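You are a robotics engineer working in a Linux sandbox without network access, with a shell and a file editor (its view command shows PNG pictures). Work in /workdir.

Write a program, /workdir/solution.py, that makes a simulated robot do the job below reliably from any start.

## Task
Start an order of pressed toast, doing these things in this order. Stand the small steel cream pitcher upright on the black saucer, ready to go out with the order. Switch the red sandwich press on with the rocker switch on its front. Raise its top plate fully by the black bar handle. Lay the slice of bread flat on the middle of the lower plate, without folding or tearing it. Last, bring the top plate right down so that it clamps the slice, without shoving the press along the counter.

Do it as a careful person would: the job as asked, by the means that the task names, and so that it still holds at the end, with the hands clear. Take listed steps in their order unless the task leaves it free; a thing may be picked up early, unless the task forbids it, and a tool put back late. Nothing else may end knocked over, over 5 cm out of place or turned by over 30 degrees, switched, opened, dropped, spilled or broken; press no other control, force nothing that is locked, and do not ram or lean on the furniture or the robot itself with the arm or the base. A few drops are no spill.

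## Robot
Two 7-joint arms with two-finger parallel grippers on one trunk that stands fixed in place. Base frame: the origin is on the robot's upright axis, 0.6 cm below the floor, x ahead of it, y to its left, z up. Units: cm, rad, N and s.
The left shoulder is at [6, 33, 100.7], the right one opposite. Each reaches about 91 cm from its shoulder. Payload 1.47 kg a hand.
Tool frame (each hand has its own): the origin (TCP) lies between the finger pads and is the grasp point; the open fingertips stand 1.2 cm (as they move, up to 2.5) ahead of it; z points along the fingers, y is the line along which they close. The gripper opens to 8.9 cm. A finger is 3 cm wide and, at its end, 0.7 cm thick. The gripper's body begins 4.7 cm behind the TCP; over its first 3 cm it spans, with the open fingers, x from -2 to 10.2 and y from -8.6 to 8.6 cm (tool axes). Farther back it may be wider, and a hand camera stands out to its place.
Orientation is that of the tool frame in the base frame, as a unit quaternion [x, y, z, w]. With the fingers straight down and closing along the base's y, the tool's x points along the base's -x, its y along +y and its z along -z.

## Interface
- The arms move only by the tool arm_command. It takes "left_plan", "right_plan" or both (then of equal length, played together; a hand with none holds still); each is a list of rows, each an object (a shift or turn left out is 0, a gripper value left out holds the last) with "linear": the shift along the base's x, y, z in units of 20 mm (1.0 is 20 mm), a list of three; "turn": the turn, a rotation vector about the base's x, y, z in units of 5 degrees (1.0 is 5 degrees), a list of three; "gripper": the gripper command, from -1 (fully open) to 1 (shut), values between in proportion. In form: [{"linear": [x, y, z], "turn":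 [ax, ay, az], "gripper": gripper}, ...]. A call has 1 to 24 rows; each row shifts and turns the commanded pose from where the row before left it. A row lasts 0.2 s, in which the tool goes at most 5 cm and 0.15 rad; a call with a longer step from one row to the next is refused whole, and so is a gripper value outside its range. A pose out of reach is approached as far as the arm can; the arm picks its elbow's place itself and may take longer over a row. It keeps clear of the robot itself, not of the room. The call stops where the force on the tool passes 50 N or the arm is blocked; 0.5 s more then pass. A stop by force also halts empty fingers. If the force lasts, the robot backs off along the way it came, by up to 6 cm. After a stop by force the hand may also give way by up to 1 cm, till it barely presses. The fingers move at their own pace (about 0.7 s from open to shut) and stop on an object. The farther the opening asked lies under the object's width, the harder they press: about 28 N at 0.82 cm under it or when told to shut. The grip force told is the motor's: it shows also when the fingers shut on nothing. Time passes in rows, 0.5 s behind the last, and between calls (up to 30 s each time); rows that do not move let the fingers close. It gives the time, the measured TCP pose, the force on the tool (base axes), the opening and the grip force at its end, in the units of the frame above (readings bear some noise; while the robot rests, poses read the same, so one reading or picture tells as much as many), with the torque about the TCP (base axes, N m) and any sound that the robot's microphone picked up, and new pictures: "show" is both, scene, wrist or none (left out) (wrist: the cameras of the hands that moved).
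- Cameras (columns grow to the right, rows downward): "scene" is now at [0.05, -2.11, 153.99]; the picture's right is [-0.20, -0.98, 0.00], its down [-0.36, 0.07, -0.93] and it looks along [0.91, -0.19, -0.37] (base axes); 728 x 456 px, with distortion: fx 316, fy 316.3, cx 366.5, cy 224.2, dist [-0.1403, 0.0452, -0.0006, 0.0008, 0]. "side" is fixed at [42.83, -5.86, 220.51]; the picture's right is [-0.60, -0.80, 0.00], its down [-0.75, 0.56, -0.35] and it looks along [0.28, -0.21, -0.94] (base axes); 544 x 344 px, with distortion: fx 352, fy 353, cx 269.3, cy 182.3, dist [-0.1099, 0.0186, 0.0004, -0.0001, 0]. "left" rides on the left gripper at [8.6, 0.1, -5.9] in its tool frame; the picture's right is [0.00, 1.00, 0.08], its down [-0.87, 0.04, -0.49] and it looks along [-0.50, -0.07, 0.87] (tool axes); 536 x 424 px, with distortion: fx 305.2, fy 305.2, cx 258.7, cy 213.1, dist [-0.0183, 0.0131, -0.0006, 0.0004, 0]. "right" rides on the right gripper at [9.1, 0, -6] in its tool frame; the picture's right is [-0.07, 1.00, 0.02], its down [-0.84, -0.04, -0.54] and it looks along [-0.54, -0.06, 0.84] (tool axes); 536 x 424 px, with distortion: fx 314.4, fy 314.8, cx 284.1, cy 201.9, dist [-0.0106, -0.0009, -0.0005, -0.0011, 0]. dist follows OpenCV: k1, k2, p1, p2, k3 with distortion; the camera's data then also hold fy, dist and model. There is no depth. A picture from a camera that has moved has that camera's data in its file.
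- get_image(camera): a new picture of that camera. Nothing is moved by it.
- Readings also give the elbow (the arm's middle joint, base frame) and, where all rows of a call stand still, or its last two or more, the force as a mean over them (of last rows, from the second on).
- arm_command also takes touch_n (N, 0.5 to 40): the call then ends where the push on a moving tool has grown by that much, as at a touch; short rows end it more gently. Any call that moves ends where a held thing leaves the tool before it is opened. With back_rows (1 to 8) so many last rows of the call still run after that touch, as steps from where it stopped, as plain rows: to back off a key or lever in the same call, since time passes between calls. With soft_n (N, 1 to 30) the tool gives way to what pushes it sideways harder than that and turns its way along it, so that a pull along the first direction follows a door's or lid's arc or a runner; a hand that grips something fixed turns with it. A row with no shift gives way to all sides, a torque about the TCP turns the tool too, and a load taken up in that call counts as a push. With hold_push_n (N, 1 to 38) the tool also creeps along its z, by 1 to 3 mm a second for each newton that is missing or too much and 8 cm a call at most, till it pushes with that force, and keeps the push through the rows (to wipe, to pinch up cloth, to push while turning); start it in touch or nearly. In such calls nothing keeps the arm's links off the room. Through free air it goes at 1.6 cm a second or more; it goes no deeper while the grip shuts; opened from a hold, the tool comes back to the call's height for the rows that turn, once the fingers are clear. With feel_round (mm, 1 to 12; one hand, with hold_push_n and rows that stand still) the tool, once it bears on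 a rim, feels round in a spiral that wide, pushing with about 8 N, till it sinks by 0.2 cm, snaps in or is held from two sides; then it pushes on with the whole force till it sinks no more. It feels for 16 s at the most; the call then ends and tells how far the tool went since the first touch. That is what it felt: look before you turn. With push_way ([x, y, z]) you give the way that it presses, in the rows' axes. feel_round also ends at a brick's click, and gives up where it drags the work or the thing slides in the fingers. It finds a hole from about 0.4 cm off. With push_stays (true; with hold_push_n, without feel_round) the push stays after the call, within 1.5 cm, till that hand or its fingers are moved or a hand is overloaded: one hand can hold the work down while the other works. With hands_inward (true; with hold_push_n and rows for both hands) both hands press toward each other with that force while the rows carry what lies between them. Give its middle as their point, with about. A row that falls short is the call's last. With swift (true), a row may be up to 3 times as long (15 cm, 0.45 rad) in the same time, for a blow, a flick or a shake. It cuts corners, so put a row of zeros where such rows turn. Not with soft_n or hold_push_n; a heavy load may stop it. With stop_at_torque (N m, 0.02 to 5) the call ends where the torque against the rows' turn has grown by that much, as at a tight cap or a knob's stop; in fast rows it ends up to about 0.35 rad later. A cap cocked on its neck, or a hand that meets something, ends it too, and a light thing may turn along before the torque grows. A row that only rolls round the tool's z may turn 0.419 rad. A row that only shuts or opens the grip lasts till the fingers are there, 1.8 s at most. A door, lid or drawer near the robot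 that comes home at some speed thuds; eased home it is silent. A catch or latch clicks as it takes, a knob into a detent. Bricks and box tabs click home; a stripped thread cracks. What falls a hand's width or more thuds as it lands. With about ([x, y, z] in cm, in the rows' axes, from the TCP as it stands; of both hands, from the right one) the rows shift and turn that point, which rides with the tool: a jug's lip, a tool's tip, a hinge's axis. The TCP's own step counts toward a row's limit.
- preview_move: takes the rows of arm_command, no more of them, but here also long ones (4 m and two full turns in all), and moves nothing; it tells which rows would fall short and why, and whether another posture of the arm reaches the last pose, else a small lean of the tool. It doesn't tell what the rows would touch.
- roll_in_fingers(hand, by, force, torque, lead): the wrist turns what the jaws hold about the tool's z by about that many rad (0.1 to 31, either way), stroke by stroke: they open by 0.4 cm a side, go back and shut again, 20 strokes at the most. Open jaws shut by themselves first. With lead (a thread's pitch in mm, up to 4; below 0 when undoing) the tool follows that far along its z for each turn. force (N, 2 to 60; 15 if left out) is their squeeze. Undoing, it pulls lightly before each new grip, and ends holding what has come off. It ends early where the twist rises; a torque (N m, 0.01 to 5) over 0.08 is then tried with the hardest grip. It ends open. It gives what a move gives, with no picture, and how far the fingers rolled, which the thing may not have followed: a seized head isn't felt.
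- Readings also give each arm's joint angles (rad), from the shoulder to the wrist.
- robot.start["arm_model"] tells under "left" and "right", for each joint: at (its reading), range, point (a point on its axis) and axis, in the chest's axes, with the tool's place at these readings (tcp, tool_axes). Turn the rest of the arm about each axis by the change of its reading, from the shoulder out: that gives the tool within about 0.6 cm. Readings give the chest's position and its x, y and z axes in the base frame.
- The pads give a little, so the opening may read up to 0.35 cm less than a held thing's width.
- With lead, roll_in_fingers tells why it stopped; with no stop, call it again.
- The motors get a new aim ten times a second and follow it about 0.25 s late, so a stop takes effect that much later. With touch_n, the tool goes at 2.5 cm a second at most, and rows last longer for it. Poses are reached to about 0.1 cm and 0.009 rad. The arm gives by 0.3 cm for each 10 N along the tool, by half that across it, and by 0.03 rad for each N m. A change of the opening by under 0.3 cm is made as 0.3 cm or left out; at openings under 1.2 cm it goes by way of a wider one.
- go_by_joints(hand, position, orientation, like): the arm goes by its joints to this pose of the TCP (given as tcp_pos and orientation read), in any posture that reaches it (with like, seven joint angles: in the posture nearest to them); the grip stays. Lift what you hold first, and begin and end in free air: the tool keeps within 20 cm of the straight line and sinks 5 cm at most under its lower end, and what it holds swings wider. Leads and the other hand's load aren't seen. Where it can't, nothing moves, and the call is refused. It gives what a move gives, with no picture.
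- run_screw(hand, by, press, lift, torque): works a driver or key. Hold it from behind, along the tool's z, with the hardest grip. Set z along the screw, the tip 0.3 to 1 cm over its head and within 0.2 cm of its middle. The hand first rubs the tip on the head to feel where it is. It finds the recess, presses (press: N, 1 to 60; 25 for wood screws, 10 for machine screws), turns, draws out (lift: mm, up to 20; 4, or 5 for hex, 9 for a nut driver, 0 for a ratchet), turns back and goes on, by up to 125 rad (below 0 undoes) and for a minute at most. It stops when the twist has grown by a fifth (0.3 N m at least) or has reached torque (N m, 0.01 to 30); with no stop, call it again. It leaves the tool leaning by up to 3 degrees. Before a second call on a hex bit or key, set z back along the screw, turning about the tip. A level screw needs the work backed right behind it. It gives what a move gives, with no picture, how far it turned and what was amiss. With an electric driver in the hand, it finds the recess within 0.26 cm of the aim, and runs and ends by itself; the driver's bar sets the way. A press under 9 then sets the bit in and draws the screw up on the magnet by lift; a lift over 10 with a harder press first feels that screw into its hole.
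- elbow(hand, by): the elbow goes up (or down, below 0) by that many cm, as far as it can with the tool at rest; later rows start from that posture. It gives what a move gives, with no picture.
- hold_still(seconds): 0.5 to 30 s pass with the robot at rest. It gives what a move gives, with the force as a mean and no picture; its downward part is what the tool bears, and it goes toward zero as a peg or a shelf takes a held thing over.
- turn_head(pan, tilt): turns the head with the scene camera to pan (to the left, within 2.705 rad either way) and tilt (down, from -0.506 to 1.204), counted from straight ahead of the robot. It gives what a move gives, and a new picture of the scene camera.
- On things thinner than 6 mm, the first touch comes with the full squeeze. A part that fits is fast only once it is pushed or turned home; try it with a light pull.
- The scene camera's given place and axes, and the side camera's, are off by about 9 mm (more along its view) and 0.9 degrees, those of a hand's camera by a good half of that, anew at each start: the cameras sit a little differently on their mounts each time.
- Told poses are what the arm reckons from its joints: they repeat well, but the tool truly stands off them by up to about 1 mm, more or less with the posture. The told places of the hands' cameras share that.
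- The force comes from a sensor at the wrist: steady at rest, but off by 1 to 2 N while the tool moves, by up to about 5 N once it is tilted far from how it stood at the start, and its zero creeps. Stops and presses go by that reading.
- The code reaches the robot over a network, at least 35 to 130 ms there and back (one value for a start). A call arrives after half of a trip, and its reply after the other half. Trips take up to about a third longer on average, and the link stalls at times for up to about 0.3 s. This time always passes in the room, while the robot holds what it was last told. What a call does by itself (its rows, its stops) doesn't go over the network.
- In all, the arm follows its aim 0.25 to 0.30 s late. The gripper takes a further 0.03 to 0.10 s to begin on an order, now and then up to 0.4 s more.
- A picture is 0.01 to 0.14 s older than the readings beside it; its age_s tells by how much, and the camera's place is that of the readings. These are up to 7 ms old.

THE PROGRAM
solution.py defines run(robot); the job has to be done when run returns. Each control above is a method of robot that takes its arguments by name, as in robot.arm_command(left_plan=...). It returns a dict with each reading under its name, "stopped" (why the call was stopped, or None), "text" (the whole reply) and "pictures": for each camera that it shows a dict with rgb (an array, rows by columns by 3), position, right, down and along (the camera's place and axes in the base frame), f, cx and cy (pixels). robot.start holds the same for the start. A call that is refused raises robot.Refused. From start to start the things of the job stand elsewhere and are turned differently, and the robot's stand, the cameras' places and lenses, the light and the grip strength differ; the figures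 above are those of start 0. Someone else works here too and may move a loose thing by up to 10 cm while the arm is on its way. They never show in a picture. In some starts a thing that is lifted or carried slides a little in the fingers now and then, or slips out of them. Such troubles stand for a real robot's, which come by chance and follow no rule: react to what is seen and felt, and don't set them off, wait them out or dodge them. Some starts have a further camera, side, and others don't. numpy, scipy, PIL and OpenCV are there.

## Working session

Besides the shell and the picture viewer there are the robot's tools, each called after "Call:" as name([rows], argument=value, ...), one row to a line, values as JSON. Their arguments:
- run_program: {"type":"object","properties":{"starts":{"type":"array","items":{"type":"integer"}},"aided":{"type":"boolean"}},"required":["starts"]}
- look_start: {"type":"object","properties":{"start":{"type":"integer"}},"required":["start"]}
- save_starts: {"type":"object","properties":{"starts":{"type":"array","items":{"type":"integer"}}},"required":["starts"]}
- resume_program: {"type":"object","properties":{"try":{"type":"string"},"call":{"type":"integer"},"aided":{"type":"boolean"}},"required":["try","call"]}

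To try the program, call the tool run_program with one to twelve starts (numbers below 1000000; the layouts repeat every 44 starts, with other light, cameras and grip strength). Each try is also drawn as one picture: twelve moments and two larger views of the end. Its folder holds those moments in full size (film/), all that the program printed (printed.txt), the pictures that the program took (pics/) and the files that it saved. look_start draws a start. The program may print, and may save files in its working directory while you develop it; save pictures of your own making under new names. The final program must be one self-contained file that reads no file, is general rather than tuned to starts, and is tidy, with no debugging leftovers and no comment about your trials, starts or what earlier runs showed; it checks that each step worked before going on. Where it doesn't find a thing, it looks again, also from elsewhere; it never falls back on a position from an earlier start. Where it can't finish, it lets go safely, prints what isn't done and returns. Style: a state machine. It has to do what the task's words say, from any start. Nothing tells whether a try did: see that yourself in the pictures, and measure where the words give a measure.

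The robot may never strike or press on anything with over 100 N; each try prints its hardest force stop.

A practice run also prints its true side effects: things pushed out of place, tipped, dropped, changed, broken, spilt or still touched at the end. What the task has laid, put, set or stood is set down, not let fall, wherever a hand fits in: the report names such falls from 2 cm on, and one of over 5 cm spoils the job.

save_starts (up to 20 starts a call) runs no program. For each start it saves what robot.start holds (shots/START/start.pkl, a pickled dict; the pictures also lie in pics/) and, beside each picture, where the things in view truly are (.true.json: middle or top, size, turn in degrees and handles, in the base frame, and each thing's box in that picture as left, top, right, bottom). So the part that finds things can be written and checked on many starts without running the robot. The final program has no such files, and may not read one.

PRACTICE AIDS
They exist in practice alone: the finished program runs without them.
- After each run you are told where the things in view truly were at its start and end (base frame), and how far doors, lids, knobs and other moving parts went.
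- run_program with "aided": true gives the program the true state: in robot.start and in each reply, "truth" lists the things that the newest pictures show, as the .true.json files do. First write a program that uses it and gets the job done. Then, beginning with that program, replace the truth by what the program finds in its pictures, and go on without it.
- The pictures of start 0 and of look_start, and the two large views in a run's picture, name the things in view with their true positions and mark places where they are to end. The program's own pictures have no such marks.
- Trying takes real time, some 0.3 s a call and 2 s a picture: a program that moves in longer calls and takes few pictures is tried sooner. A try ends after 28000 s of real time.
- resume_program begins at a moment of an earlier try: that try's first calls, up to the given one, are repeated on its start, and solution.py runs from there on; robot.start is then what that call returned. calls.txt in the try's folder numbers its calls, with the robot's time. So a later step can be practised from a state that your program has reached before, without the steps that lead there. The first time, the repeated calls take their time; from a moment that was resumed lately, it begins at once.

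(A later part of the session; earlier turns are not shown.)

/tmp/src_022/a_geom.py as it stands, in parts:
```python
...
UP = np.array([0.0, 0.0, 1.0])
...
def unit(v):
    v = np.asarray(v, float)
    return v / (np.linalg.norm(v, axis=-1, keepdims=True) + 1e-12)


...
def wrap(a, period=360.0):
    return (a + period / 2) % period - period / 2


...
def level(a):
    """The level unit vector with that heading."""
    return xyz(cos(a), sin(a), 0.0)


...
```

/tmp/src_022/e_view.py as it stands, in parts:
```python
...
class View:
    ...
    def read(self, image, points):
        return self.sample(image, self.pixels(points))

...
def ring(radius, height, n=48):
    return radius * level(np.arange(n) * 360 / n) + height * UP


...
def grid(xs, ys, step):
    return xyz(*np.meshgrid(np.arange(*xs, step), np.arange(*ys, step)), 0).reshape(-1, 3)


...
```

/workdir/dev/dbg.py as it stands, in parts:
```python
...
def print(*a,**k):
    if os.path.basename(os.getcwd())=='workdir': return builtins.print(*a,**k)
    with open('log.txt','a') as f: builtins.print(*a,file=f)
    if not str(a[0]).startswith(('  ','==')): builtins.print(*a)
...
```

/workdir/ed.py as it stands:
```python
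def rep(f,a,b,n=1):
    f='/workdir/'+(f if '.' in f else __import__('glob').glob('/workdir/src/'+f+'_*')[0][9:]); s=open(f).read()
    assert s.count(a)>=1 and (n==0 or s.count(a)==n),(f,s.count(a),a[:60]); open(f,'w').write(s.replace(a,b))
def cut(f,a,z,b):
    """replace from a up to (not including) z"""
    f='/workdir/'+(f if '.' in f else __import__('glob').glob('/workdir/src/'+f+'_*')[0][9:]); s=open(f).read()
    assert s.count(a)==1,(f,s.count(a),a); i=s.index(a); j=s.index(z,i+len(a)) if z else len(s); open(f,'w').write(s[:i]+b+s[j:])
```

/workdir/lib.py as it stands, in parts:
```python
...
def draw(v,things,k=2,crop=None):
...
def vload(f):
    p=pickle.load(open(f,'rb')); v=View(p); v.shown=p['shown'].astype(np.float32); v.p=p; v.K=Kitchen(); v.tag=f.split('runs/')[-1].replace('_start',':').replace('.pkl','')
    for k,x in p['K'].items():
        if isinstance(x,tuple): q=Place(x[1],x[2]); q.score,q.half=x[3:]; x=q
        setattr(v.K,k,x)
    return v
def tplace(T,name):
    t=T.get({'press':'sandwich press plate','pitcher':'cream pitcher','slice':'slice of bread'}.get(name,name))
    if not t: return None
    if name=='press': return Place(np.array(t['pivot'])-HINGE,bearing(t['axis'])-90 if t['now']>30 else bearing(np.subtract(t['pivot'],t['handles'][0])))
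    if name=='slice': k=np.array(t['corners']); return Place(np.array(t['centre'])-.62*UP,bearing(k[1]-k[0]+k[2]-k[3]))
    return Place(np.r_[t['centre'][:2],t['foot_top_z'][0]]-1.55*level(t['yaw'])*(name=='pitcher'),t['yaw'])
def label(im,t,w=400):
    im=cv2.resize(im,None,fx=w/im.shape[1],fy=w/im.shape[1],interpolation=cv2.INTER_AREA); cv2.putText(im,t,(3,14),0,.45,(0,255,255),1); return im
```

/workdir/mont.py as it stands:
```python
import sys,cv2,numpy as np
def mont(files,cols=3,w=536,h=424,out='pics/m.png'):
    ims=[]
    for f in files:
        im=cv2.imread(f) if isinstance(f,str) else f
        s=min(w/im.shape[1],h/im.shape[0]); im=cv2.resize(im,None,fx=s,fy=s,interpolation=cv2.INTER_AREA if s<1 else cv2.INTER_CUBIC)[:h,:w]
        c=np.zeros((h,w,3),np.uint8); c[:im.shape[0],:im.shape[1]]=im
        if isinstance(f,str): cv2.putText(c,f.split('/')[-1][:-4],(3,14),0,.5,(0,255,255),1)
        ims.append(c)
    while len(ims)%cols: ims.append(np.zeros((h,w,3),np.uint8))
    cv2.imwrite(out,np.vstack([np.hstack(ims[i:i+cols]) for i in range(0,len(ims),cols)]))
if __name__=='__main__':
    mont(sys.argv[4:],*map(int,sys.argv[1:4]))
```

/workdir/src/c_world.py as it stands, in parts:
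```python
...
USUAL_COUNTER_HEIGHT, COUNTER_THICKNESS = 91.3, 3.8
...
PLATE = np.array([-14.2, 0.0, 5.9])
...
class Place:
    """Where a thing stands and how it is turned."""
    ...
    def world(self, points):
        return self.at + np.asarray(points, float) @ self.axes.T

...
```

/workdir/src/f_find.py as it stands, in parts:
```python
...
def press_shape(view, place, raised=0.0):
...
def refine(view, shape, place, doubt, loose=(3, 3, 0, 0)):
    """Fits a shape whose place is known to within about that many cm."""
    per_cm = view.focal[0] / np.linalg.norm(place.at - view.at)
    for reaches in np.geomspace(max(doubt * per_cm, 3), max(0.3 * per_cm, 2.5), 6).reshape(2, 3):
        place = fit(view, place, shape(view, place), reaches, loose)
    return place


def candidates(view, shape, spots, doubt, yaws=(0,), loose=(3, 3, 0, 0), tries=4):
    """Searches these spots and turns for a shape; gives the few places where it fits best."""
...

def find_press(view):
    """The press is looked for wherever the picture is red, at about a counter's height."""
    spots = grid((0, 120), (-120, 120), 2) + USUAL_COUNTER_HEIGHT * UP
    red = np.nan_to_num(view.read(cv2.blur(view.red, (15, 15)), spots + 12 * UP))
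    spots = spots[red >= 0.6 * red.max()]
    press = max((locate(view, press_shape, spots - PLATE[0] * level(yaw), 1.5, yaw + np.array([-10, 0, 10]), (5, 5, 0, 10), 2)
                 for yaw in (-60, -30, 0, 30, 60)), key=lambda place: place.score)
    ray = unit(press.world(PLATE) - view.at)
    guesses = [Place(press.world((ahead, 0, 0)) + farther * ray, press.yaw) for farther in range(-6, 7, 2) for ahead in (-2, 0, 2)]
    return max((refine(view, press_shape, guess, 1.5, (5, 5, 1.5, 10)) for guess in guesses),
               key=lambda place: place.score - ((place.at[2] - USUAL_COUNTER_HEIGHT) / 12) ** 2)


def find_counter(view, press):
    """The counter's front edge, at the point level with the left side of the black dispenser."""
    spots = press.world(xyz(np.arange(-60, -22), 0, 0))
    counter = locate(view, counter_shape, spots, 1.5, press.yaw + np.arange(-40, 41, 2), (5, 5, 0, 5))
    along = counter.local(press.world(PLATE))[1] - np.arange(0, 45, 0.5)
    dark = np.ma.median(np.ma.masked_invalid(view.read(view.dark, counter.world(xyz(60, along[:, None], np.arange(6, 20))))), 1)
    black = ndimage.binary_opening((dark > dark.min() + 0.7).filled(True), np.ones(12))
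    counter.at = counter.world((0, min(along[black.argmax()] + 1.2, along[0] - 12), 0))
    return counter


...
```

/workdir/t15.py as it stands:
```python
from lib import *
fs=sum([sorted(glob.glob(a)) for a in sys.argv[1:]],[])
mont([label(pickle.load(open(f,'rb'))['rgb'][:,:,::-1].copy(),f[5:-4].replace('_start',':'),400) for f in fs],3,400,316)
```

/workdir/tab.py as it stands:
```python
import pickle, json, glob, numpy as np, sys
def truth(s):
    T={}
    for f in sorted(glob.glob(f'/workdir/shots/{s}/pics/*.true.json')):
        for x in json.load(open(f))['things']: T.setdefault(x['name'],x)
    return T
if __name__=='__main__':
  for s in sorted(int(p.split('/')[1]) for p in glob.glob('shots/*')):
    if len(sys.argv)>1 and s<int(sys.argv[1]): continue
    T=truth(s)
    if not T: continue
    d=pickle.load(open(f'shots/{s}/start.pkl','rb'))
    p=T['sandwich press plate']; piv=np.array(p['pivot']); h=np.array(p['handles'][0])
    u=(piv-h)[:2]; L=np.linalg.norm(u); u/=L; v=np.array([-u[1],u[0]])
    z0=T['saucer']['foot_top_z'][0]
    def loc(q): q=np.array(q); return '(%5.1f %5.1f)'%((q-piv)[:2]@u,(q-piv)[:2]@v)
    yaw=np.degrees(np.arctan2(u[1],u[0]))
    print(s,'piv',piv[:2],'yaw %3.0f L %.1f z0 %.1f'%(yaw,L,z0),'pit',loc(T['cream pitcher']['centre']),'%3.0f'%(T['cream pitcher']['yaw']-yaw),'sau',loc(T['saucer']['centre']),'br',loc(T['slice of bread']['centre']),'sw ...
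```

Call:
run_program(starts=[22,66,67,28,29,30,31,32,33], aided=true)

```text
start 22: the program ran to its end; ended at 51 s after 28 calls; force stops 0; side effects: none; picture: runs/039_start22/film.png
truly, at the start (base frame, cm): cream pitcher middle [58.0, -58.6, 96.7], turned 40.0 degrees; saucer middle [62.6, -29.4, 93.3], turned 125.0 degrees; sandwich press plate middle [34.7, -69.7, 101.5], turned to -0.0 degrees (shut 0.0, open 100.0); slice of bread middle [49.6, -46.9, 92.9]
truly, at the end (base frame, cm): cream pitcher middle [58.0, -58.6, 96.7], turned 40.0 degrees; saucer middle [62.6, -29.4, 93.3], turned 125.0 degrees; sandwich press plate middle [34.7, -69.7, 101.5], turned to -0.0 degrees (shut 0.0, open 100.0); slice of bread middle [49.6, -46.9, 92.9]; sandwich press middle [36.3, -71.4, 95.6], turned -136.0 degrees; oat ring knob middle [21.7, -96.2, 118.8], turned to 0.0 degrees (shut 0.0, open 300.0); bowl middle [4.5, -79.2, 94.6], turned 58.0 degrees
truly, parts that move: sandwich press plate turns from 0 (shut) to 100 (open) degrees: -0 at the start, -0 to -0 on the way, -0 at the end; sandwich press switch turns from -7 (shut) to 7 (open) degrees: -7 at the start, -7 to -7 on the way, -7 at the end; oat ring knob turns from 0 (shut) to 300 (open) degrees: 0 at the start, 0 to 0 on the way, 0 at the end
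align: the hand's camera does not find the press
align: the hand's camera does not find the press
align: the hand's camera does not find the press
align: the hand's camera does not find the press

start 66: the program ran to its end; ended at 35 s after 16 calls; force stops 0; side effects: none; picture: runs/039_start66/film.png
truly, at the start (base frame, cm): cream pitcher middle [58.0, -58.6, 96.7], turned 40.0 degrees; saucer middle [62.6, -29.4, 93.3], turned 125.0 degrees; sandwich press plate middle [34.7, -69.7, 101.5], turned to -0.0 degrees (shut 0.0, open 100.0); slice of bread middle [49.6, -46.9, 92.9]
truly, at the end (base frame, cm): cream pitcher middle [58.0, -58.6, 96.7], turned 40.0 degrees; saucer middle [62.6, -29.4, 93.3], turned 125.0 degrees; sandwich press plate middle [34.7, -69.7, 101.5], turned to -0.0 degrees (shut 0.0, open 100.0); slice of bread middle [49.6, -46.9, 92.9]
truly, parts that move: sandwich press plate turns from 0 (shut) to 100 (open) degrees: -0 at the start, -0 to -0 on the way, -0 at the end
survey: the press is not to be seen
survey: the press is not to be seen
survey: the press is not to be seen
survey: the press is not to be seen

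start 67: the program ran to its end; ended at 272 s after 144 calls; force stops 0; side effects: none; picture: runs/039_start67/film.png
truly, at the start (base frame, cm): cream pitcher middle [52.0, 56.1, 95.3], turned 117.0 degrees; saucer middle [23.2, 57.6, 91.9], turned -36.0 degrees; sandwich press switch middle [63.3, 17.1, 93.6], turned to -7.0 degrees (shut -7.0, open 7.0); sandwich press plate middle [61.7, 32.8, 100.1], turned to -0.0 degrees (shut 0.0, open 100.0); slice of bread middle [38.7, 44.9, 91.5]; sugar pourer middle [49.1, -44.5, 141.5], turned -142.0 degrees; butter bin lid middle [51.3, -53.3, 117.4], turned to -0.0 degrees (shut 0.0, open 85.0); front pressure plate middle [39.5, -52.8, 142.1], slid to -0.0 (shut 0.0, open 2.5); sugar pourer middle [55.5, -39.0, 141.5], turned -144.0 degrees; orange bin lid middle [59.7, -45.8, 117.4], turned to -0.0 degrees (shut 0.0, open 85.0); empty napkin dispenser middle [42.8, -56.4, 142.2], turned -137.0 degrees; sugar pourer lid middle [49.0, -44.4, 148.1], turned to -0.0 degrees (shut 0.0, open 100.0); whipped butter portion middle [54.0, -56.3, 110.7], turned -134.0 degrees; sugar pourer middle [55.4, -51.7, 141.5], turned -135.0 degrees; sugar pourer middle [62.3, -32.9, 141.5], turned -174.0 degrees; sugar pourer lid middle [55.4, -38.9, 148.1], turned to -0.0 degrees (shut 0.0, open 100.0)
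truly, at the end (base frame, cm): cream pitcher middle [22.7, 59.2, 96.2], turned 114.0 degrees; saucer middle [23.2, 57.6, 91.9], turned -36.0 degrees; sandwich press switch middle [63.3, 17.1, 93.6], turned to 7.0 degrees (shut -7.0, open 7.0); sandwich press plate middle [61.8, 32.9, 100.5], turned to 1.7 degrees (shut 0.0, open 100.0); slice of bread middle [61.8, 32.5, 97.3]; second sandwich press plate top [62.1, 33.3, 96.7], turned -38.0 degrees
truly, parts that move: sandwich press switch turns from -7 (shut) to 7 (open) degrees: -7 at the start, -7 to 7 on the way, 7 at the end; sandwich press plate turns from 0 (shut) to 100 (open) degrees: -0 at the start, -0 to 100 on the way, 1.7 at the end; butter bin lid turns from 0 (shut) to 85 (open) degrees: -0 at the start, -0 to -0 on the way, -0 at the end; front pressure plate slides from 0 (shut) to 25 (open) mm: -0 at the start, -0 to -0 on the way, -0 at the end; orange bin lid turns from 0 (shut) to 85 (open) degrees: -0 at the start, -0 to -0 on the way, -0 at the end; sugar pourer lid turns from 0 (shut) to 100 (open) degrees: -0 at the start, -0 to -0 on the way, -0 at the end; sugar pourer lid turns from 0 (shut) to 100 (open) degrees: -0 at the start, -0 to -0 on the way, -0 at the end; sugar pourer lid turns from 0 (shut) to 100 (open) degrees: -0 at the start, -0 to -0 on the way, -0 at the end
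Done: the pitcher is on the saucer, and the press is on and shut on the slice.

start 28: the program ran to its end; ended at 301 s after 154 calls; force stops 0; side effects: none; picture: runs/039_start28/film.png
truly, at the start (base frame, cm): cream pitcher middle [63.6, 26.3, 94.9], turned 106.0 degrees; saucer middle [50.1, 52.0, 91.5], turned -20.0 degrees; sandwich press switch middle [48.4, -13.2, 93.2], turned to -7.0 degrees (shut -7.0, open 7.0); sandwich press plate middle [56.1, 0.7, 99.7], turned to -0.0 degrees (shut 0.0, open 100.0); slice of bread middle [48.0, 24.0, 91.1]; sugar pourer middle [29.8, -54.7, 140.7], turned -170.0 degrees; sugar pourer middle [38.7, -54.5, 140.7], turned -151.0 degrees; sugar pourer middle [21.2, -55.2, 140.7], turned 147.0 degrees; berry bin lid middle [22.4, -63.1, 117.0], turned to -0.0 degrees (shut 0.0, open 85.0); sugar pourer lid middle [29.8, -54.6, 147.0], turned to -0.0 degrees (shut 0.0, open 100.0); sugar pourer lid middle [38.7, -54.4, 147.0], turned to -0.0 degrees (shut 0.0, open 100.0); sugar pourer lid middle [21.3, -55.2, 147.0], turned to -0.0 degrees (shut 0.0, open 100.0); sugar pourer middle [12.1, -55.7, 140.7], turned 177.0 degrees; sugar pourer middle [39.2, -63.6, 140.7], turned 171.0 degrees; sugar pourer middle [30.6, -64.3, 140.7], turned -168.0 degrees; orange bin lid middle [11.2, -63.6, 117.0], turned to -0.0 degrees (shut 0.0, open 85.0)
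truly, at the end (base frame, cm): cream pitcher middle [49.8, 53.7, 95.8], turned 106.0 degrees; saucer middle [50.1, 52.0, 91.5], turned -20.0 degrees; sandwich press switch middle [48.4, -13.2, 93.2], turned to 7.0 degrees (shut -7.0, open 7.0); sandwich press plate middle [56.1, 0.7, 100.2], turned to 1.8 degrees (shut 0.0, open 100.0); slice of bread middle [57.1, 0.6, 96.9]; sugar pourer middle [38.7, -54.5, 140.7], turned -151.0 degrees; sugar pourer middle [29.8, -54.7, 140.7], turned -170.0 degrees; sugar pourer lid middle [38.7, -54.4, 147.0], turned to -0.0 degrees (shut 0.0, open 100.0); sugar pourer middle [21.2, -55.2, 140.7], turned 147.0 degrees; sugar pourer lid middle [29.8, -54.6, 147.0], turned to -0.0 degrees (shut 0.0, open 100.0); grape bin lid middle [33.6, -62.5, 117.0], turned to -0.0 degrees (shut 0.0, open 85.0); sugar pourer lid middle [21.3, -55.2, 147.0], turned to -0.0 degrees (shut 0.0, open 100.0); sugar pourer middle [39.2, -63.6, 140.7], turned 171.0 degrees; sugar pourer middle [12.1, -55.7, 140.7], turned 177.0 degrees; sugar pourer middle [30.6, -64.3, 140.7], turned -168.0 degrees; berry bin lid middle [22.4, -63.1, 117.0], turned to -0.0 degrees (shut 0.0, open 85.0)
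truly, parts that move: sandwich press switch turns from -7 (shut) to 7 (open) degrees: -7 at the start, -7 to 7 on the way, 7 at the end; sandwich press plate turns from 0 (shut) to 100 (open) degrees: -0 at the start, -0 to 100 on the way, 1.8 at the end; berry bin lid turns from 0 (shut) to 85 (open) degrees: -0 at the start, -0 to -0 on the way, -0 at the end; sugar pourer lid turns from 0 (shut) to 100 (open) degrees: -0 at the start, -0 to -0 on the way, -0 at the end; sugar pourer lid turns from 0 (shut) to 100 (open) degrees: -0 at the start, -0 to -0 on the way, -0 at the end; sugar pourer lid turns from 0 (shut) to 100 (open) degrees: -0 at the start, -0 to -0 on the way, -0 at the end; orange bin lid turns from 0 (shut) to 85 (open) degrees: -0 at the start, -0 to -0 on the way, -0 at the end; soup kettle heat dial turns from 210 (shut) to 0 (open) degrees: 210 at the start, 210 to 210 on the way, 210 at the end
Done: the pitcher is on the saucer, and the press is on and shut on the slice.

start 29: the program ran to its end; ended at 266 s after 144 calls; force stops 0; side effects: none; picture: runs/039_start29/film.png
truly, at the start (base frame, cm): cream pitcher middle [74.5, 12.5, 95.8], turned 111.0 degrees; saucer middle [57.4, 32.7, 92.4], turned -169.0 degrees; sandwich press switch middle [55.7, -24.0, 94.1], turned to -7.0 degrees (shut -7.0, open 7.0); sandwich press plate middle [66.5, -12.5, 100.6], turned to -0.0 degrees (shut 0.0, open 100.0); slice of bread middle [57.7, 12.1, 92.0]; sugar pourer middle [34.6, -64.0, 142.2], turned -171.0 degrees; sugar pourer middle [26.0, -64.3, 142.2], turned 146.0 degrees; sugar pourer middle [43.5, -63.9, 142.2], turned -153.0 degrees; grape bin lid middle [38.2, -71.8, 117.9], turned to -0.0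 degrees (shut 0.0, open 85.0); sugar pourer middle [16.9, -64.5, 142.2], turned 176.0 degrees; berry bin lid middle [27.0, -72.1, 117.9], turned to -0.0 degrees (shut 0.0, open 85.0); sugar pourer lid middle [34.6, -63.9, 149.1], turned to -0.0 degrees (shut 0.0, open 100.0); bowl middle [58.7, -42.6, 93.7], turned -167.0 degrees; sugar pourer lid middle [26.1, -64.2, 149.1], turned to -0.0 degrees (shut 0.0, open 100.0); sugar pourer lid middle [43.5, -63.8, 149.1], turned to -0.0 degrees (shut 0.0, open 100.0); orange bin lid middle [15.8, -72.4, 117.9], turned to -0.0 degrees (shut 0.0, open 85.0)
truly, at the end (base frame, cm): cream pitcher middle [56.9, 34.0, 96.7], turned 110.0 degrees; saucer middle [57.4, 32.7, 92.4], turned -169.0 degrees; sandwich press switch middle [55.8, -24.0, 94.1], turned to 7.0 degrees (shut -7.0, open 7.0); sandwich press plate middle [66.6, -12.5, 101.0], turned to 1.6 degrees (shut 0.0, open 100.0); slice of bread middle [66.2, -12.4, 97.8]; second sandwich press plate top [67.2, -12.4, 97.2], turned -87.0 degrees; bran flakes box middle [92.3, 33.9, 156.1], turned -88.0 degrees; rice puffs box middle [92.6, 23.4, 156.1], turned -88.0 degrees; bran flakes box middle [92.0, 44.4, 156.1], turned -88.0 degrees; rice puffs box middle [92.9, 12.9, 156.1], turned -88.0 degrees
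truly, parts that move: sandwich press switch turns from -7 (shut) to 7 (open) degrees: -7 at the start, -7 to 7 on the way, 7 at the end; sandwich press plate turns from 0 (shut) to 100 (open) degrees: -0 at the start, -0 to 100 on the way, 1.6 at the end; grape bin lid turns from 0 (shut) to 85 (open) degrees: -0 at the start, -0 to -0 on the way, -0 at the end; berry bin lid turns from 0 (shut) to 85 (open) degrees: -0 at the start, -0 to -0 on the way, -0 at the end; sugar pourer lid turns from 0 (shut) to 100 (open) degrees: -0 at the start, -0 to -0 on the way, -0 at the end; sugar pourer lid turns from 0 (shut) to 100 (open) degrees: -0 at the start, -0 to -0 on the way, -0 at the end; sugar pourer lid turns from 0 (shut) to 100 (open) degrees: -0 at the start, -0 to -0 on the way, -0 at the end; orange bin lid turns from 0 (shut) to 85 (open) degrees: -0 at the start, -0 to -0 on the way, -0 at the end
Done: the pitcher is on the saucer, and the press is on and shut on the slice.

start 30: the program ran to its end; ended at 275 s after 147 calls; force stops 0; side effects: none; picture: runs/039_start30/film.png
truly, at the start (base frame, cm): cream pitcher middle [75.9, 15.5, 96.1], turned 85.0 degrees; saucer middle [61.8, 37.6, 92.7], turned 19.0 degrees; sandwich press switch middle [56.6, -19.8, 94.4], turned to -7.0 degrees (shut -7.0, open 7.0); sandwich press plate middle [69.4, -10.6, 100.9], turned to -0.0 degrees (shut 0.0, open 100.0); slice of bread middle [61.3, 19.3, 92.2]; sugar pourer middle [37.7, -65.1, 142.1], turned -172.0 degrees; sugar pourer middle [29.2, -65.4, 142.1], turned 146.0 degrees; sugar pourer middle [20.1, -65.5, 142.1], turned 176.0 degrees; sugar pourer middle [46.7, -65.1, 142.1], turned -153.0 degrees; berry bin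 lid middle [30.1, -73.2, 118.1], turned to -0.0 degrees (shut 0.0, open 85.0); grape bin lid middle [41.3, -73.0, 118.1], turned to -0.0 degrees (shut 0.0, open 85.0); sugar pourer lid middle [37.7, -65.0, 148.5], turned to -0.0 degrees (shut 0.0, open 100.0); sugar pourer lid middle [29.2, -65.3, 148.5], turned to -0.0 degrees (shut 0.0, open 100.0); bowl middle [62.6, -35.1, 94.0], turned 167.0 degrees; grape jelly portion middle [42.8, -72.3, 111.5], turned -166.0 degrees; sugar pourer middle [11.7, -65.5, 142.1], turned 177.0 degrees
truly, at the end (base frame, cm): cream pitcher middle [62.1, 39.7, 97.0], turned 89.0 degrees; saucer middle [61.8, 37.6, 92.7], turned 19.0 degrees; sandwich press switch middle [56.6, -19.8, 94.3], turned to 7.0 degrees (shut -7.0, open 7.0); sandwich press plate middle [69.5, -10.6, 101.3], turned to 1.9 degrees (shut 0.0, open 100.0); slice of bread middle [69.9, -10.5, 98.0]; second sandwich press plate top [70.0, -10.7, 97.4], turned -98.0 degrees
truly, parts that move: sandwich press switch turns from -7 (shut) to 7 (open) degrees: -7 at the start, -7 to 7 on the way, 7 at the end; sandwich press plate turns from 0 (shut) to 100 (open) degrees: -0 at the start, -0 to 100 on the way, 1.9 at the end; berry bin lid turns from 0 (shut) to 85 (open) degrees: -0 at the start, -0 to -0 on the way, -0 at the end; grape bin lid turns from 0 (shut) to 85 (open) degrees: -0 at the start, -0 to -0 on the way, -0 at the end; sugar pourer lid turns from 0 (shut) to 100 (open) degrees: -0 at the start, -0 to -0 on the way, -0 at the end; sugar pourer lid turns from 0 (shut) to 100 (open) degrees: -0 at the start, -0 to -0 on the way, -0 at the end; sugar pourer lid turns from 0 (shut) to 100 (open) degrees: -0 at the start, -0 to -0 on the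 way, -0 at the end; soup kettle heat dial turns from 210 (shut) to 0 (open) degrees: 210 at the start, 210 to 210 on the way, 210 at the end
Done: the pitcher is on the saucer, and the press is on and shut on the slice.

start 31: the program ran to its end; ended at 314 s after 163 calls; force stops 0; side effects: none; picture: runs/039_start31/film.png
truly, at the start (base frame, cm): cream pitcher middle [71.0, 14.4, 95.5], turned 99.0 degrees; saucer middle [51.3, 32.0, 92.0], turned 99.0 degrees; sandwich press switch middle [49.7, -22.7, 93.7], turned to -7.0 degrees (shut -7.0, open 7.0); sandwich press plate middle [60.2, -10.9, 100.3], turned to -0.0 degrees (shut 0.0, open 100.0); slice of bread middle [50.0, 13.4, 91.6]; sugar pourer middle [32.5, -56.6, 141.1], turned -158.0 degrees; sugar pourer middle [23.6, -55.8, 141.1], turned -177.0 degrees; grape bin lid middle [26.5, -64.0, 117.5], turned to -0.0 degrees (shut 0.0, open 85.0); sugar pourer middle [15.1, -55.4, 141.1], turned 141.0 degrees; sugar pourer lid middle [32.5, -56.6, 147.1], turned to -0.0 degrees (shut 0.0, open 100.0); bowl middle [47.3, -39.6, 93.3], turned 127.0 degrees; sugar pourer lid middle [23.6, -55.7, 147.1], turned to -0.0 degrees (shut 0.0, open 100.0); sugar pourer lid middle [15.2, -55.3, 147.1], turned to -0.0 degrees (shut 0.0, open 100.0); sugar pourer middle [6.0, -54.7, 141.1], turned 171.0 degrees; oat ring knob middle [71.3, -37.3, 117.5], turned to 0.0 degrees (shut 0.0, open 300.0); sugar pourer middle [14.5, -64.7, 141.1], turned 177.0 degrees
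truly, at the end (base frame, cm): cream pitcher middle [50.9, 33.5, 96.4], turned 99.0 degrees; saucer middle [51.3, 32.0, 92.0], turned 99.0 degrees; sandwich press plate middle [60.3, -10.9, 100.7], turned to 1.8 degrees (shut 0.0, open 100.0); slice of bread middle [60.1, -10.7, 97.4]; oat ring knob middle [71.3, -37.3, 117.5], turned to 0.0 degrees (shut 0.0, open 300.0); corn flake knob middle [69.9, -57.3, 117.5], turned to 0.0 degrees (shut 0.0, open 300.0); sugar pourer middle [32.5, -56.6, 141.1], turned -158.0 degrees; sugar pourer lid middle [32.5, -56.6, 147.1], turned to -0.0 degrees (shut 0.0, open 100.0); rice puffs box middle [89.7, 25.6, 156.5], turned -94.0 degrees; bowl middle [47.3, -39.6, 93.3], turned 127.0 degrees; sugar pourer middle [23.6, -55.8, 141.1], turned -177.0 degrees; rice puffs box middle [89.0, 15.1, 156.5], turned -94.0 degrees; bran flakes box middle [90.5, 36.0, 156.5], turned -94.0 degrees; sugar pourer lid middle [23.6, -55.7, 147.1], turned to -0.0 degrees (shut 0.0, open 100.0); grape bin lid middle [26.5, -64.0, 117.5], turned to -0.0 degrees (shut 0.0, open 85.0); soup kettle lid middle [83.5, 33.8, 123.5], turned -88.0 degrees
truly, parts that move: sandwich press switch turns from -7 (shut) to 7 (open) degrees: -7 at the start, -7 to 7 on the way, 7 at the end; sandwich press plate turns from 0 (shut) to 100 (open) degrees: -0 at the start, -0 to 100 on the way, 1.8 at the end; grape bin lid turns from 0 (shut) to 85 (open) degrees: -0 at the start, -0 to -0 on the way, -0 at the end; sugar pourer lid turns from 0 (shut) to 100 (open) degrees: -0 at the start, -0 to -0 on the way, -0 at the end; sugar pourer lid turns from 0 (shut) to 100 (open) degrees: -0 at the start, -0 to -0 on the way, -0 at the end; sugar pourer lid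 turns from 0 (shut) to 100 (open) degrees: -0 at the start, -0 to -0 on the way, -0 at the end; oat ring knob turns from 0 (shut) to 300 (open) degrees: 0 at the start, 0 to 0 on the way, 0 at the end; corn flake knob turns from 0 (shut) to 300 (open) degrees: 0 at the start, 0 to 0 on the way, 0 at the end
Done: the pitcher is on the saucer, and the press is on and shut on the slice.

start 32: the program ran to its end; ended at 286 s after 144 calls; force stops 0; side effects: none; picture: runs/039_start32/film.png
truly, at the start (base frame, cm): cream pitcher middle [76.4, 8.3, 95.1], turned 100.0 degrees; saucer middle [65.2, 32.0, 91.7], turned -99.0 degrees; sandwich press switch middle [61.3, -30.3, 93.4], turned to -7.0 degrees (shut -7.0, open 7.0); sandwich press plate middle [68.9, -16.4, 99.9], turned to -0.0 degrees (shut 0.0, open 100.0); slice of bread middle [62.9, 13.6, 91.2]; batter cup middle [62.1, 51.7, 96.1], turned -147.0 degrees; sugar pourer middle [29.4, -70.5, 140.6], turned 144.0 degrees; sugar pourer middle [37.9, -70.5, 140.6], turned -174.0 degrees; sugar pourer middle [20.2, -70.3, 140.6], turned 174.0 degrees; bowl middle [60.2, -47.5, 93.0], turned 164.0 degrees; sugar pourer middle [46.8, -70.8, 140.6], turned -155.0 degrees; sugar pourer lid middle [29.4, -70.4, 146.6], turned to -0.0 degrees (shut 0.0, open 100.0); sugar pourer lid middle [37.9, -70.4, 146.6], turned to -0.0 degrees (shut 0.0, open 100.0)
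truly, at the end (base frame, cm): cream pitcher middle [65.0, 33.5, 96.0], turned 99.0 degrees; saucer middle [65.2, 32.0, 91.7], turned -99.0 degrees; sandwich press plate middle [69.0, -16.4, 100.3], turned to 1.6 degrees (shut 0.0, open 100.0); slice of bread middle [68.6, -16.6, 97.0]
truly, parts that move: sandwich press switch turns from -7 (shut) to 7 (open) degrees: -7 at the start, -7 to 7 on the way, 7 at the end; sandwich press plate turns from 0 (shut) to 100 (open) degrees: -0 at the start, -0 to 100 on the way, 1.6 at the end; sugar pourer lid turns from 0 (shut) to 100 (open) degrees: -0 at the start, -0 to -0 on the way, -0 at the end; sugar pourer lid turns from 0 (shut) to 100 (open) degrees: -0 at the start, -0 to -0 on the way, -0 at the end; soup kettle heat dial turns from 210 (shut) to 0 (open) degrees: 210 at the start, 210 to 210 on the way, 210 at the end; soup drawer slides from 0 (shut) to 340 (open) mm: 0 at the start, 0 to 0 on the way, 0 at the end; waffle drawer slides from 0 (shut) to 340 (open) mm: 0 at the start, 0 to 0 on the way, 0 at the end; oat ring knob turns from 0 (shut) to 300 (open) degrees: 0 at the start, 0 to 0 on the way, 0 at the end
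Done: the pitcher is on the saucer, and the press is on and shut on the slice.

start 33: the program ran to its end; ended at 330 s after 172 calls; force stops 0; side effects: none; picture: runs/039_start33/film.png
truly, at the start (base frame, cm): cream pitcher middle [78.0, 21.2, 95.0], turned 86.0 degrees; saucer middle [65.1, 45.4, 91.6], turned 5.0 degrees; sandwich press switch middle [59.6, -15.3, 93.3], turned to -7.0 degrees (shut -7.0, open 7.0); sandwich press plate middle [70.8, -4.2, 99.8], turned to -0.0 degrees (shut 0.0, open 100.0); slice of bread middle [58.2, 19.8, 91.2]; berry bin lid middle [37.3, -75.6, 118.1], turned to 8.3 degrees (shut 0.0, open 85.0); berry jam portion middle [37.2, -74.1, 110.4], turned -178.0 degrees; batter cup middle [55.5, 58.1, 96.0], turned -164.0 degrees; orange bin lid middle [26.2, -76.9, 118.7], turned to 12.5 degrees (shut 0.0, open 85.0); grape bin lid middle [48.5, -74.3, 117.1], turned to -0.0 degrees (shut 0.0, open 85.0); orange marmalade portion middle [26.0, -75.3, 110.4], turned -173.0 degrees
truly, at the end (base frame, cm): cream pitcher middle [65.1, 47.1, 95.9], turned 86.0 degrees; saucer middle [65.1, 45.4, 91.6], turned 5.0 degrees; sandwich press switch middle [59.2, -15.1, 93.3], turned to 7.0 degrees (shut -7.0, open 7.0); sandwich press plate middle [70.6, -4.1, 100.3], turned to 1.8 degrees (shut 0.0, open 100.0); slice of bread middle [70.2, -4.2, 97.0]; second sandwich press plate top [71.2, -4.1, 96.3], turned -90.0 degrees
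truly, parts that move: sandwich press switch turns from -7 (shut) to 7 (open) degrees: -7 at the start, -7 to 7 on the way, 7 at the end; sandwich press plate turns from 0 (shut) to 100 (open) degrees: -0 at the start, -0 to 100 on the way, 1.8 at the end; berry bin lid turns from 0 (shut) to 85 (open) degrees: 8.3 at the start, 8.3 to 8.3 on the way, 8.3 at the end; orange bin lid turns from 0 (shut) to 85 (open) degrees: 12.5 at the start, 12.5 to 12.5 on the way, 12.5 at the end; grape bin lid turns from 0 (shut) to 85 (open) degrees: -0 at the start, -0 to -0 on the way, -0 at the end; soup kettle heat dial turns from 210 (shut) to 0 (open) degrees: 210 at the start, 210 to 210 on the way, 210 at the end; soup drawer slides from 0 (shut) to 340 (open) mm: 0 at the start, 0 to 0 on the way, 0 at the end; waffle drawer slides from 0 (shut) to 340 (open) mm: 0 at the start, 0 to 0 on the way, 0 at the end
Done: the pitcher is on the saucer, and the press is on and shut on the slice.
```

```bash
cd /workdir && export OMP_NUM_THREADS=1 OPENBLAS_NUM_THREADS=1; cut -c1-150 runs/039_start22/log.txt | sed -n 7,26p; cut -c1-150 runs/039_start66/log.txt | head -10; python3 t15.py 'runs/039_start22/v0[346]*' 'runs/039_start66/v0[123]*'
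```

```text
   found bowl <[-17.34 -95.21  94.17] 0.0> 0.00  
   rest left 0.28 31.4 10.2 [-0.23 -0.33  0.18  1.77  0.    1.29  0.  ]
   rest right 2.73 4.0 10.9 [-0.13 -0.82  0.05  1.34  0.    0.74  0.  ]
== align call 6 t 13.7 real 20
   found press <[ 50.43 -86.85  89.11] -45.6> 0.56  err [ 6.03 -7.05 -3.14] 0.4
   found kettle <[ 89.4  -64.48  89.11] 199.6> 0.00  
   found bowl <[  4.55 -85.73  89.11] -0.0> 0.47  
   chose right 0.22 [(0, 70)] [-0.72 -0.8  -0.19  2.37 -0.1   0.83 -0.05]
   fingers right [-0.74  0.03  0.48] 0.62
   found press <[ 44.66 -81.18  90.85] -46.4> 0.40  err [ 0.26 -1.38 -1.4 ] -0.4
align: the hand's camera does not find the press
== align call 10 t 20.4 real 32
   found press <[ 50.44 -86.85  89.11] -45.6> 0.56  err [ 6.04 -7.05 -3.14] 0.4
   found kettle <[ 89.67 -64.74  89.11] 180.6> 0.00  
   found bowl <[  5.5  -85.79  89.11] -0.0> 0.44  err [ 1.   -6.59 -3.09] -0.0
   chose right 0.22 [(0, 70)] [-0.72 -0.8  -0.19  2.37 -0.1   0.83 -0.05]
   fingers right [-0.72  0.04  0.48] 0.64
   found press <[ 44.66 -81.13  90.89] -46.3> 0.40  err [ 0.26 -1.33 -1.36] -0.4
align: the hand's camera does not find the press
== align call 16 t 31.4 real 48
== survey call 0 t 0.0 real 0
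   found press <[ 53.28 -55.94  90.84] 5.0> 0.09  err [ 8.88 23.86 -1.41] 51.0
   found counter <[ 19.38 -63.02  90.84] -40.7> 0.24  
   found press <[ 47.68 -76.88  90.9 ] -54.6> 0.16  err [ 3.28  2.92 -1.35] -8.7
   found counter <[ 14.33 -62.79  90.9 ] -45.9> 0.83  
   found press <[ 32.67 -30.04  91.47] -46.1> 0.26  err [-11.73  49.76  -0.78] -0.2
   found counter <[ -2.19 -39.1   91.47] -30.4> 0.02  
   found press <[ 50.9  -74.97  90.17] -33.4> 0.11  err [ 6.5   4.83 -2.08] 12.5
   found counter <[ 15.98 -60.55  90.17] -46.0> 0.85  
survey: the press is not to be seen
```

View /workdir/pics/m.png

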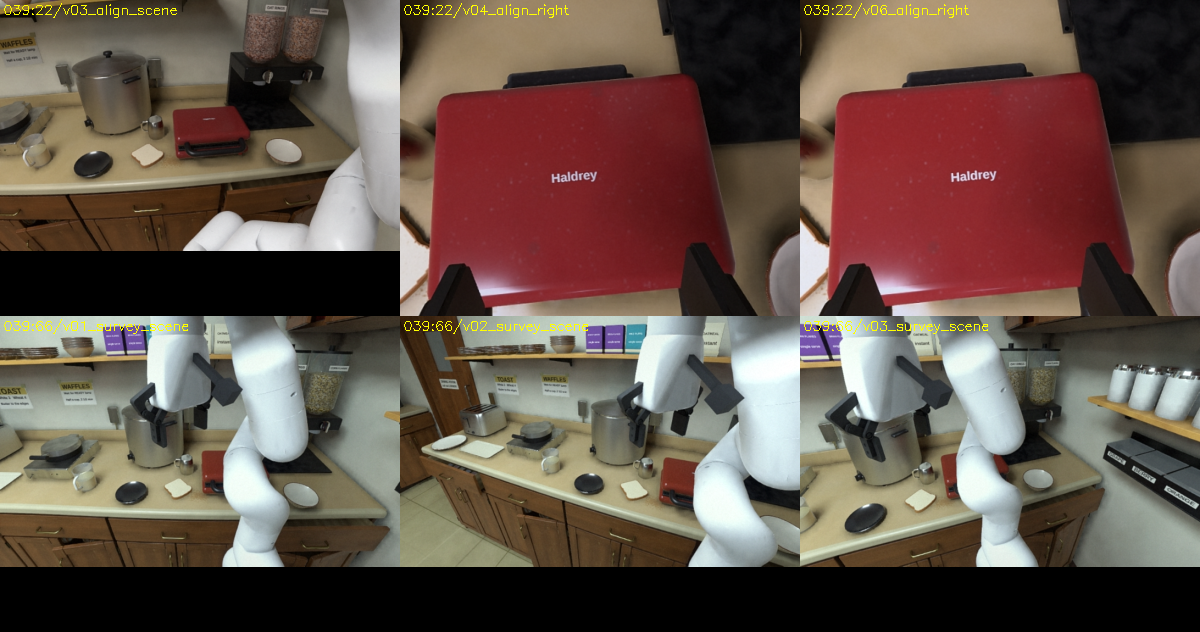

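```bash
cd /workdir && export OMP_NUM_THREADS=1 OPENBLAS_NUM_THREADS=1; cat > t25.py <<'E'
from lib import *
ims=[]
v=vload(glob.glob('runs/039_start22/v03*')[0]); T=v.p['truth']; t=tplace(T,'press'); p=find_press(v)
print(T['sandwich press plate'],v.at,v.focal,v.distortion)
q=refine(v,press_shape,t,1.5,(5,5,1.5,10)); print(p.at,p.score,q.at-t.at,q.score)
for P in (t,p,q): ims.append(label(draw(v,[P.world(o[2]) for o in press_shape(v,P)],4,30),'',600))
v=vload(glob.glob('runs/039_start22/v04*')[0]); q=refine(v,press_shape,t,1.5,(3,3,2,10)); print(q.at-t.at,q.score)
ims.append(label(draw(v,[q.world(o[2]) for o in press_shape(v,q)],2),'',600))
mont(ims,2,600,480)
E
python3 t25.py
```

```text
{'name': 'sandwich press plate', 'centre': [34.7, -69.7, 101.5], 'handles': [[23.5, -58.2, 100.8]], 'moves': 'turns', 'axis': [0.72, 0.7, 0.0], 'pivot': [44.4, -79.8, 99.4], 'now': -0.0, 'shut_open': [0.0, 100.0]} [ -4.16  -7.99 152.09] [375.6 375.9] [-0.13  0.01  0.    0.    0.  ]
[ 50.43 -86.85  89.11] 0.5592448297486816 [-0.6  -0.22  2.16] 0.5625343575864803
[ 0.23 -0.27 -0.01] 0.5353181131946827
```

View /workdir/pics/m.png

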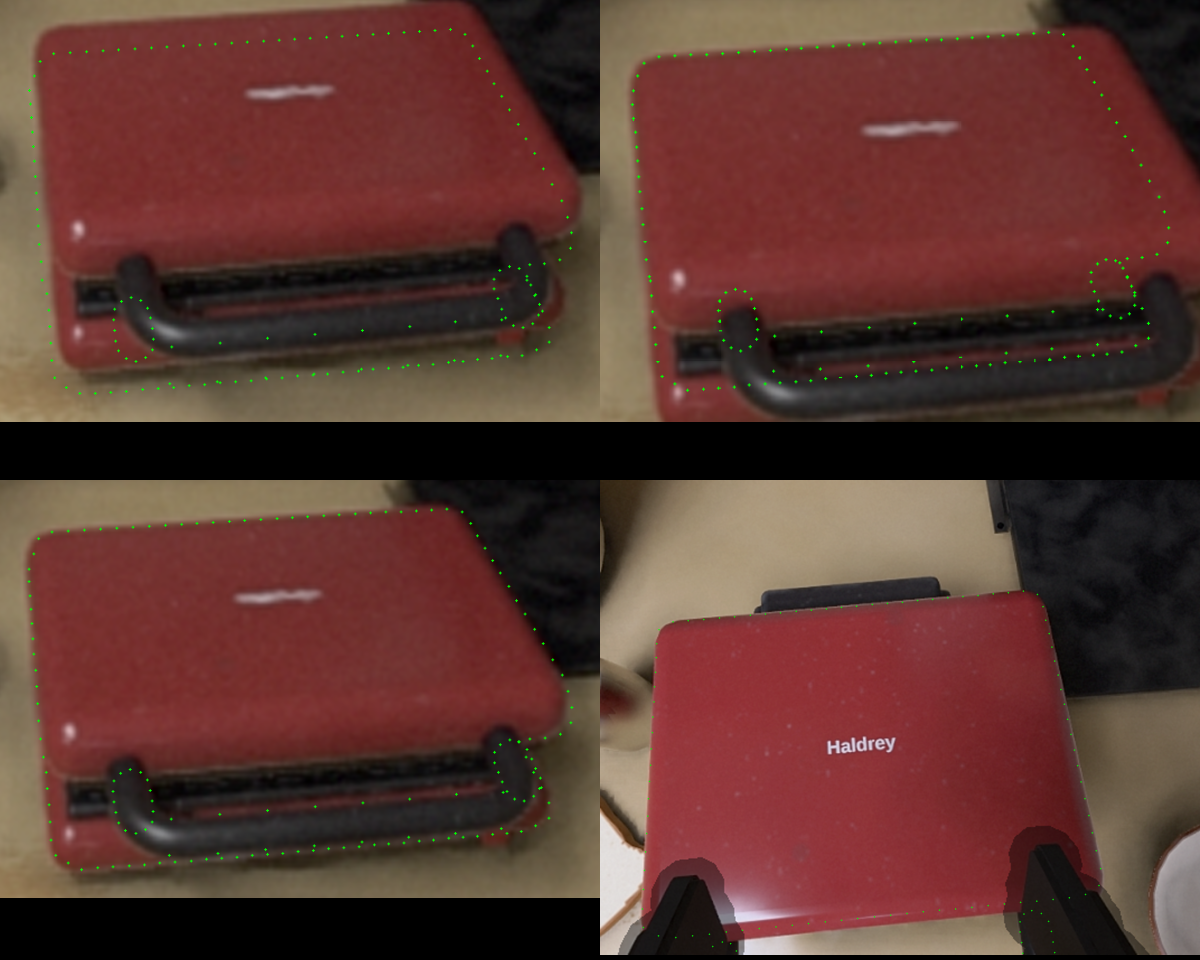

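```bash
cd /workdir && export OMP_NUM_THREADS=1 OPENBLAS_NUM_THREADS=1; cat > t26.py <<'E'
from lib import *
import multiprocessing, os
fs=[]
for d in sorted(glob.glob('runs/03[24789]_*')+glob.glob('runs/029*')+glob.glob('runs/0[4-9]*')):
    fs+=sorted(glob.glob(d+'/v0[1234]_survey_scene*'))+sorted(glob.glob(d+'/v0[23]_align_scene*'))[:1]
fs=[f for f in fs if all(a in f for a in sys.argv[1:])]
def one(f):
    v=vload(f); T=v.p['truth']
    if 'sandwich press plate' not in T: return None
    t=tplace(T,'press'); t0=time.time(); p=find_press(v); c=find_counter(v,p)
    r=np.linalg.norm(p.world(PLATE)-v.at)-np.linalg.norm(t.world(PLATE)-v.at)
    return v.tag,p.at-t.at,wrap(p.yaw-t.yaw),r,p.score,c.score,time.time()-t0
with multiprocessing.Pool(2) as P: R=[r for r in P.map(one,fs) if r]
for r in R:
    if abs(r[3])>2.5 or abs(r[2])>2.5 or r[4]<.42 or r[5]<.5: print(r[0],r[1],'yaw %.1f range %.1f score %.2f counter %.2f'%r[2:6])
print(len(R),'range sd',np.percentile([abs(r[3]) for r in R],[50,90]),'score',np.percentile([r[4] for r in R],[10,50]),'time',np.mean([r[6] for r in R]))
E
python3 t26.py; python3 - <<'E'
from ed import *
cut('f','def find_press(view):','def find_counter(','''def find_press(view):
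    """The press is looked for at about a counter's height, wherever the picture is red or hidden next to red.
    Of the places that fit, one that leaves red outside its outline counts for less."""
    spots = grid((0, 120), (-120, 120), 2) + USUAL_COUNTER_HEIGHT * UP
    red = view.read(cv2.blur(view.red, (15, 15)), spots[:, None] + np.vstack([12 * UP, ring(6, 12, 8), ring(12, 12, 12)]))
    is_red = red >= 0.6 * np.nan_to_num(red).max()
    spots = spots[is_red[:, 0] | np.isnan(red[:, 0]) & is_red.any(1)]

    def merit(place):
        _, _, points, out = press_shape(view, place)[0]
        inside = view.read(view.red, place.world(grid((-23, -2), (-13, 14), 2) + 12 * UP))
        outside = view.read(view.red, place.world(points + 1.2 * out))
        return place.score - np.mean(inside < 0.5) - np.mean(outside > 0.6) - ((place.at[2] - USUAL_COUNTER_HEIGHT) / 15) ** 2

    press = max((place for yaw in (-60, -30, 0, 30, 60) for place in candidates(
        view, press_shape, spots - PLATE[0] * level(yaw), 1.5, yaw + np.array([-10, 0, 10]), (5, 5, 0, 10), 2)), key=merit)
    ray = unit(press.world(PLATE) - view.at)
    guesses = [Place(press.world((ahead, 0, 0)) + farther * ray, press.yaw) for farther in range(-8, 9, 2) for ahead in (-2, 0, 2)]
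    return max((refine(view, press_shape, guess, 1.5, (5, 5, 1.5, 10)) for guess in guesses), key=merit)


''')
E
python3 t26.py
```

```text
029:57/v02_align_scene [ 2.04 -0.66 -1.47] yaw -0.1 range 2.6 score 0.56 counter 0.99
038:22/v01_survey_scene [ 7.09 15.14 -1.36] yaw 90.6 range 7.2 score 0.27 counter 0.11
038:22/v03_survey_scene [ 7.11 15.14 -1.37] yaw 90.6 range 7.3 score 0.27 counter 0.11
038:24/v01_survey_scene [ 4.33 -2.93 -0.29] yaw -1.3 range 4.2 score 0.24 counter 0.77
038:24/v02_survey_scene [ 8.64 14.5  -0.56] yaw 89.1 range 11.2 score 0.34 counter 0.09
038:24/v03_survey_scene [-10.03  32.89  -0.78] yaw 75.4 range -11.0 score 0.11 counter 0.03
038:24/v04_survey_scene [ 4.68 -3.32 -0.83] yaw -1.2 range 5.1 score 0.33 counter 0.82
039:22/v01_survey_scene [ 6.87 15.46 -1.  ] yaw 90.8 range 6.7 score 0.27 counter 0.11
039:22/v03_align_scene [ 6.03 -7.05 -3.14] yaw 0.4 range 9.3 score 0.56 counter 0.99
039:66/v01_survey_scene [ 8.88 23.86 -1.41] yaw 51.0 range -4.9 score 0.09 counter 0.24
039:66/v02_survey_scene [ 3.28  2.92 -1.35] yaw -8.7 range -0.1 score 0.16 counter 0.83
039:66/v03_survey_scene [-11.73  49.76  -0.78] yaw -0.2 range -27.5 score 0.26 counter 0.02
039:66/v04_survey_scene [ 6.5   4.83 -2.08] yaw 12.5 range 1.6 score 0.11 counter 0.85
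116 range sd [0.9 2.3] score [0.46 0.59] time 0.9335951435154882
029:57/v01_survey_scene [ 2.09  0.03 -1.69] yaw -0.2 range 2.7 score 0.54 counter 0.92
029:57/v02_align_scene [ 2.04 -0.66 -1.47] yaw -0.1 range 2.6 score 0.56 counter 0.99
038:22/v01_survey_scene [ 0.2  -0.69  1.7 ] yaw 0.3 range -0.4 score 0.40 counter 0.84
038:22/v03_survey_scene [ 0.24 -0.69  1.69] yaw 0.4 range -0.4 score 0.40 counter 0.84
038:24/v01_survey_scene [ 8.82 13.18 -0.79] yaw 89.2 range 12.4 score 0.28 counter 0.10
038:24/v02_survey_scene [ 9.11 -4.38 -0.61] yaw -0.9 range 8.1 score 0.33 counter 0.84
038:24/v03_survey_scene [ 3.56 -2.34 -1.92] yaw 0.7 range 4.6 score 0.18 counter 0.61
038:24/v04_survey_scene [ 4.73 -3.29 -0.86] yaw -1.1 range 5.1 score 0.33 counter 0.82
039:22/v01_survey_scene [ 0.47 -0.83  1.53] yaw 0.6 range -0.1 score 0.40 counter 0.84
039:22/v03_align_scene [ 2.77 19.63 -0.82] yaw 90.4 range 1.9 score 0.28 counter 0.28
039:66/v01_survey_scene [-1.96  1.1  -0.06] yaw 0.2 range -1.5 score 0.32 counter 0.83
039:66/v02_survey_scene [ 0.98 -1.42 -1.97] yaw 0.7 range 2.6 score 0.40 counter 0.76
039:66/v03_survey_scene [-6.2  81.12  1.31] yaw 89.9 range -27.6 score 0.22 counter 0.11
039:66/v04_survey_scene [ 0.19 -0.88 -2.4 ] yaw 0.2 range 2.1 score 0.33 counter 0.84
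116 range sd [0.87 2.05] score [0.43 0.59] time 1.1839952900491912
```

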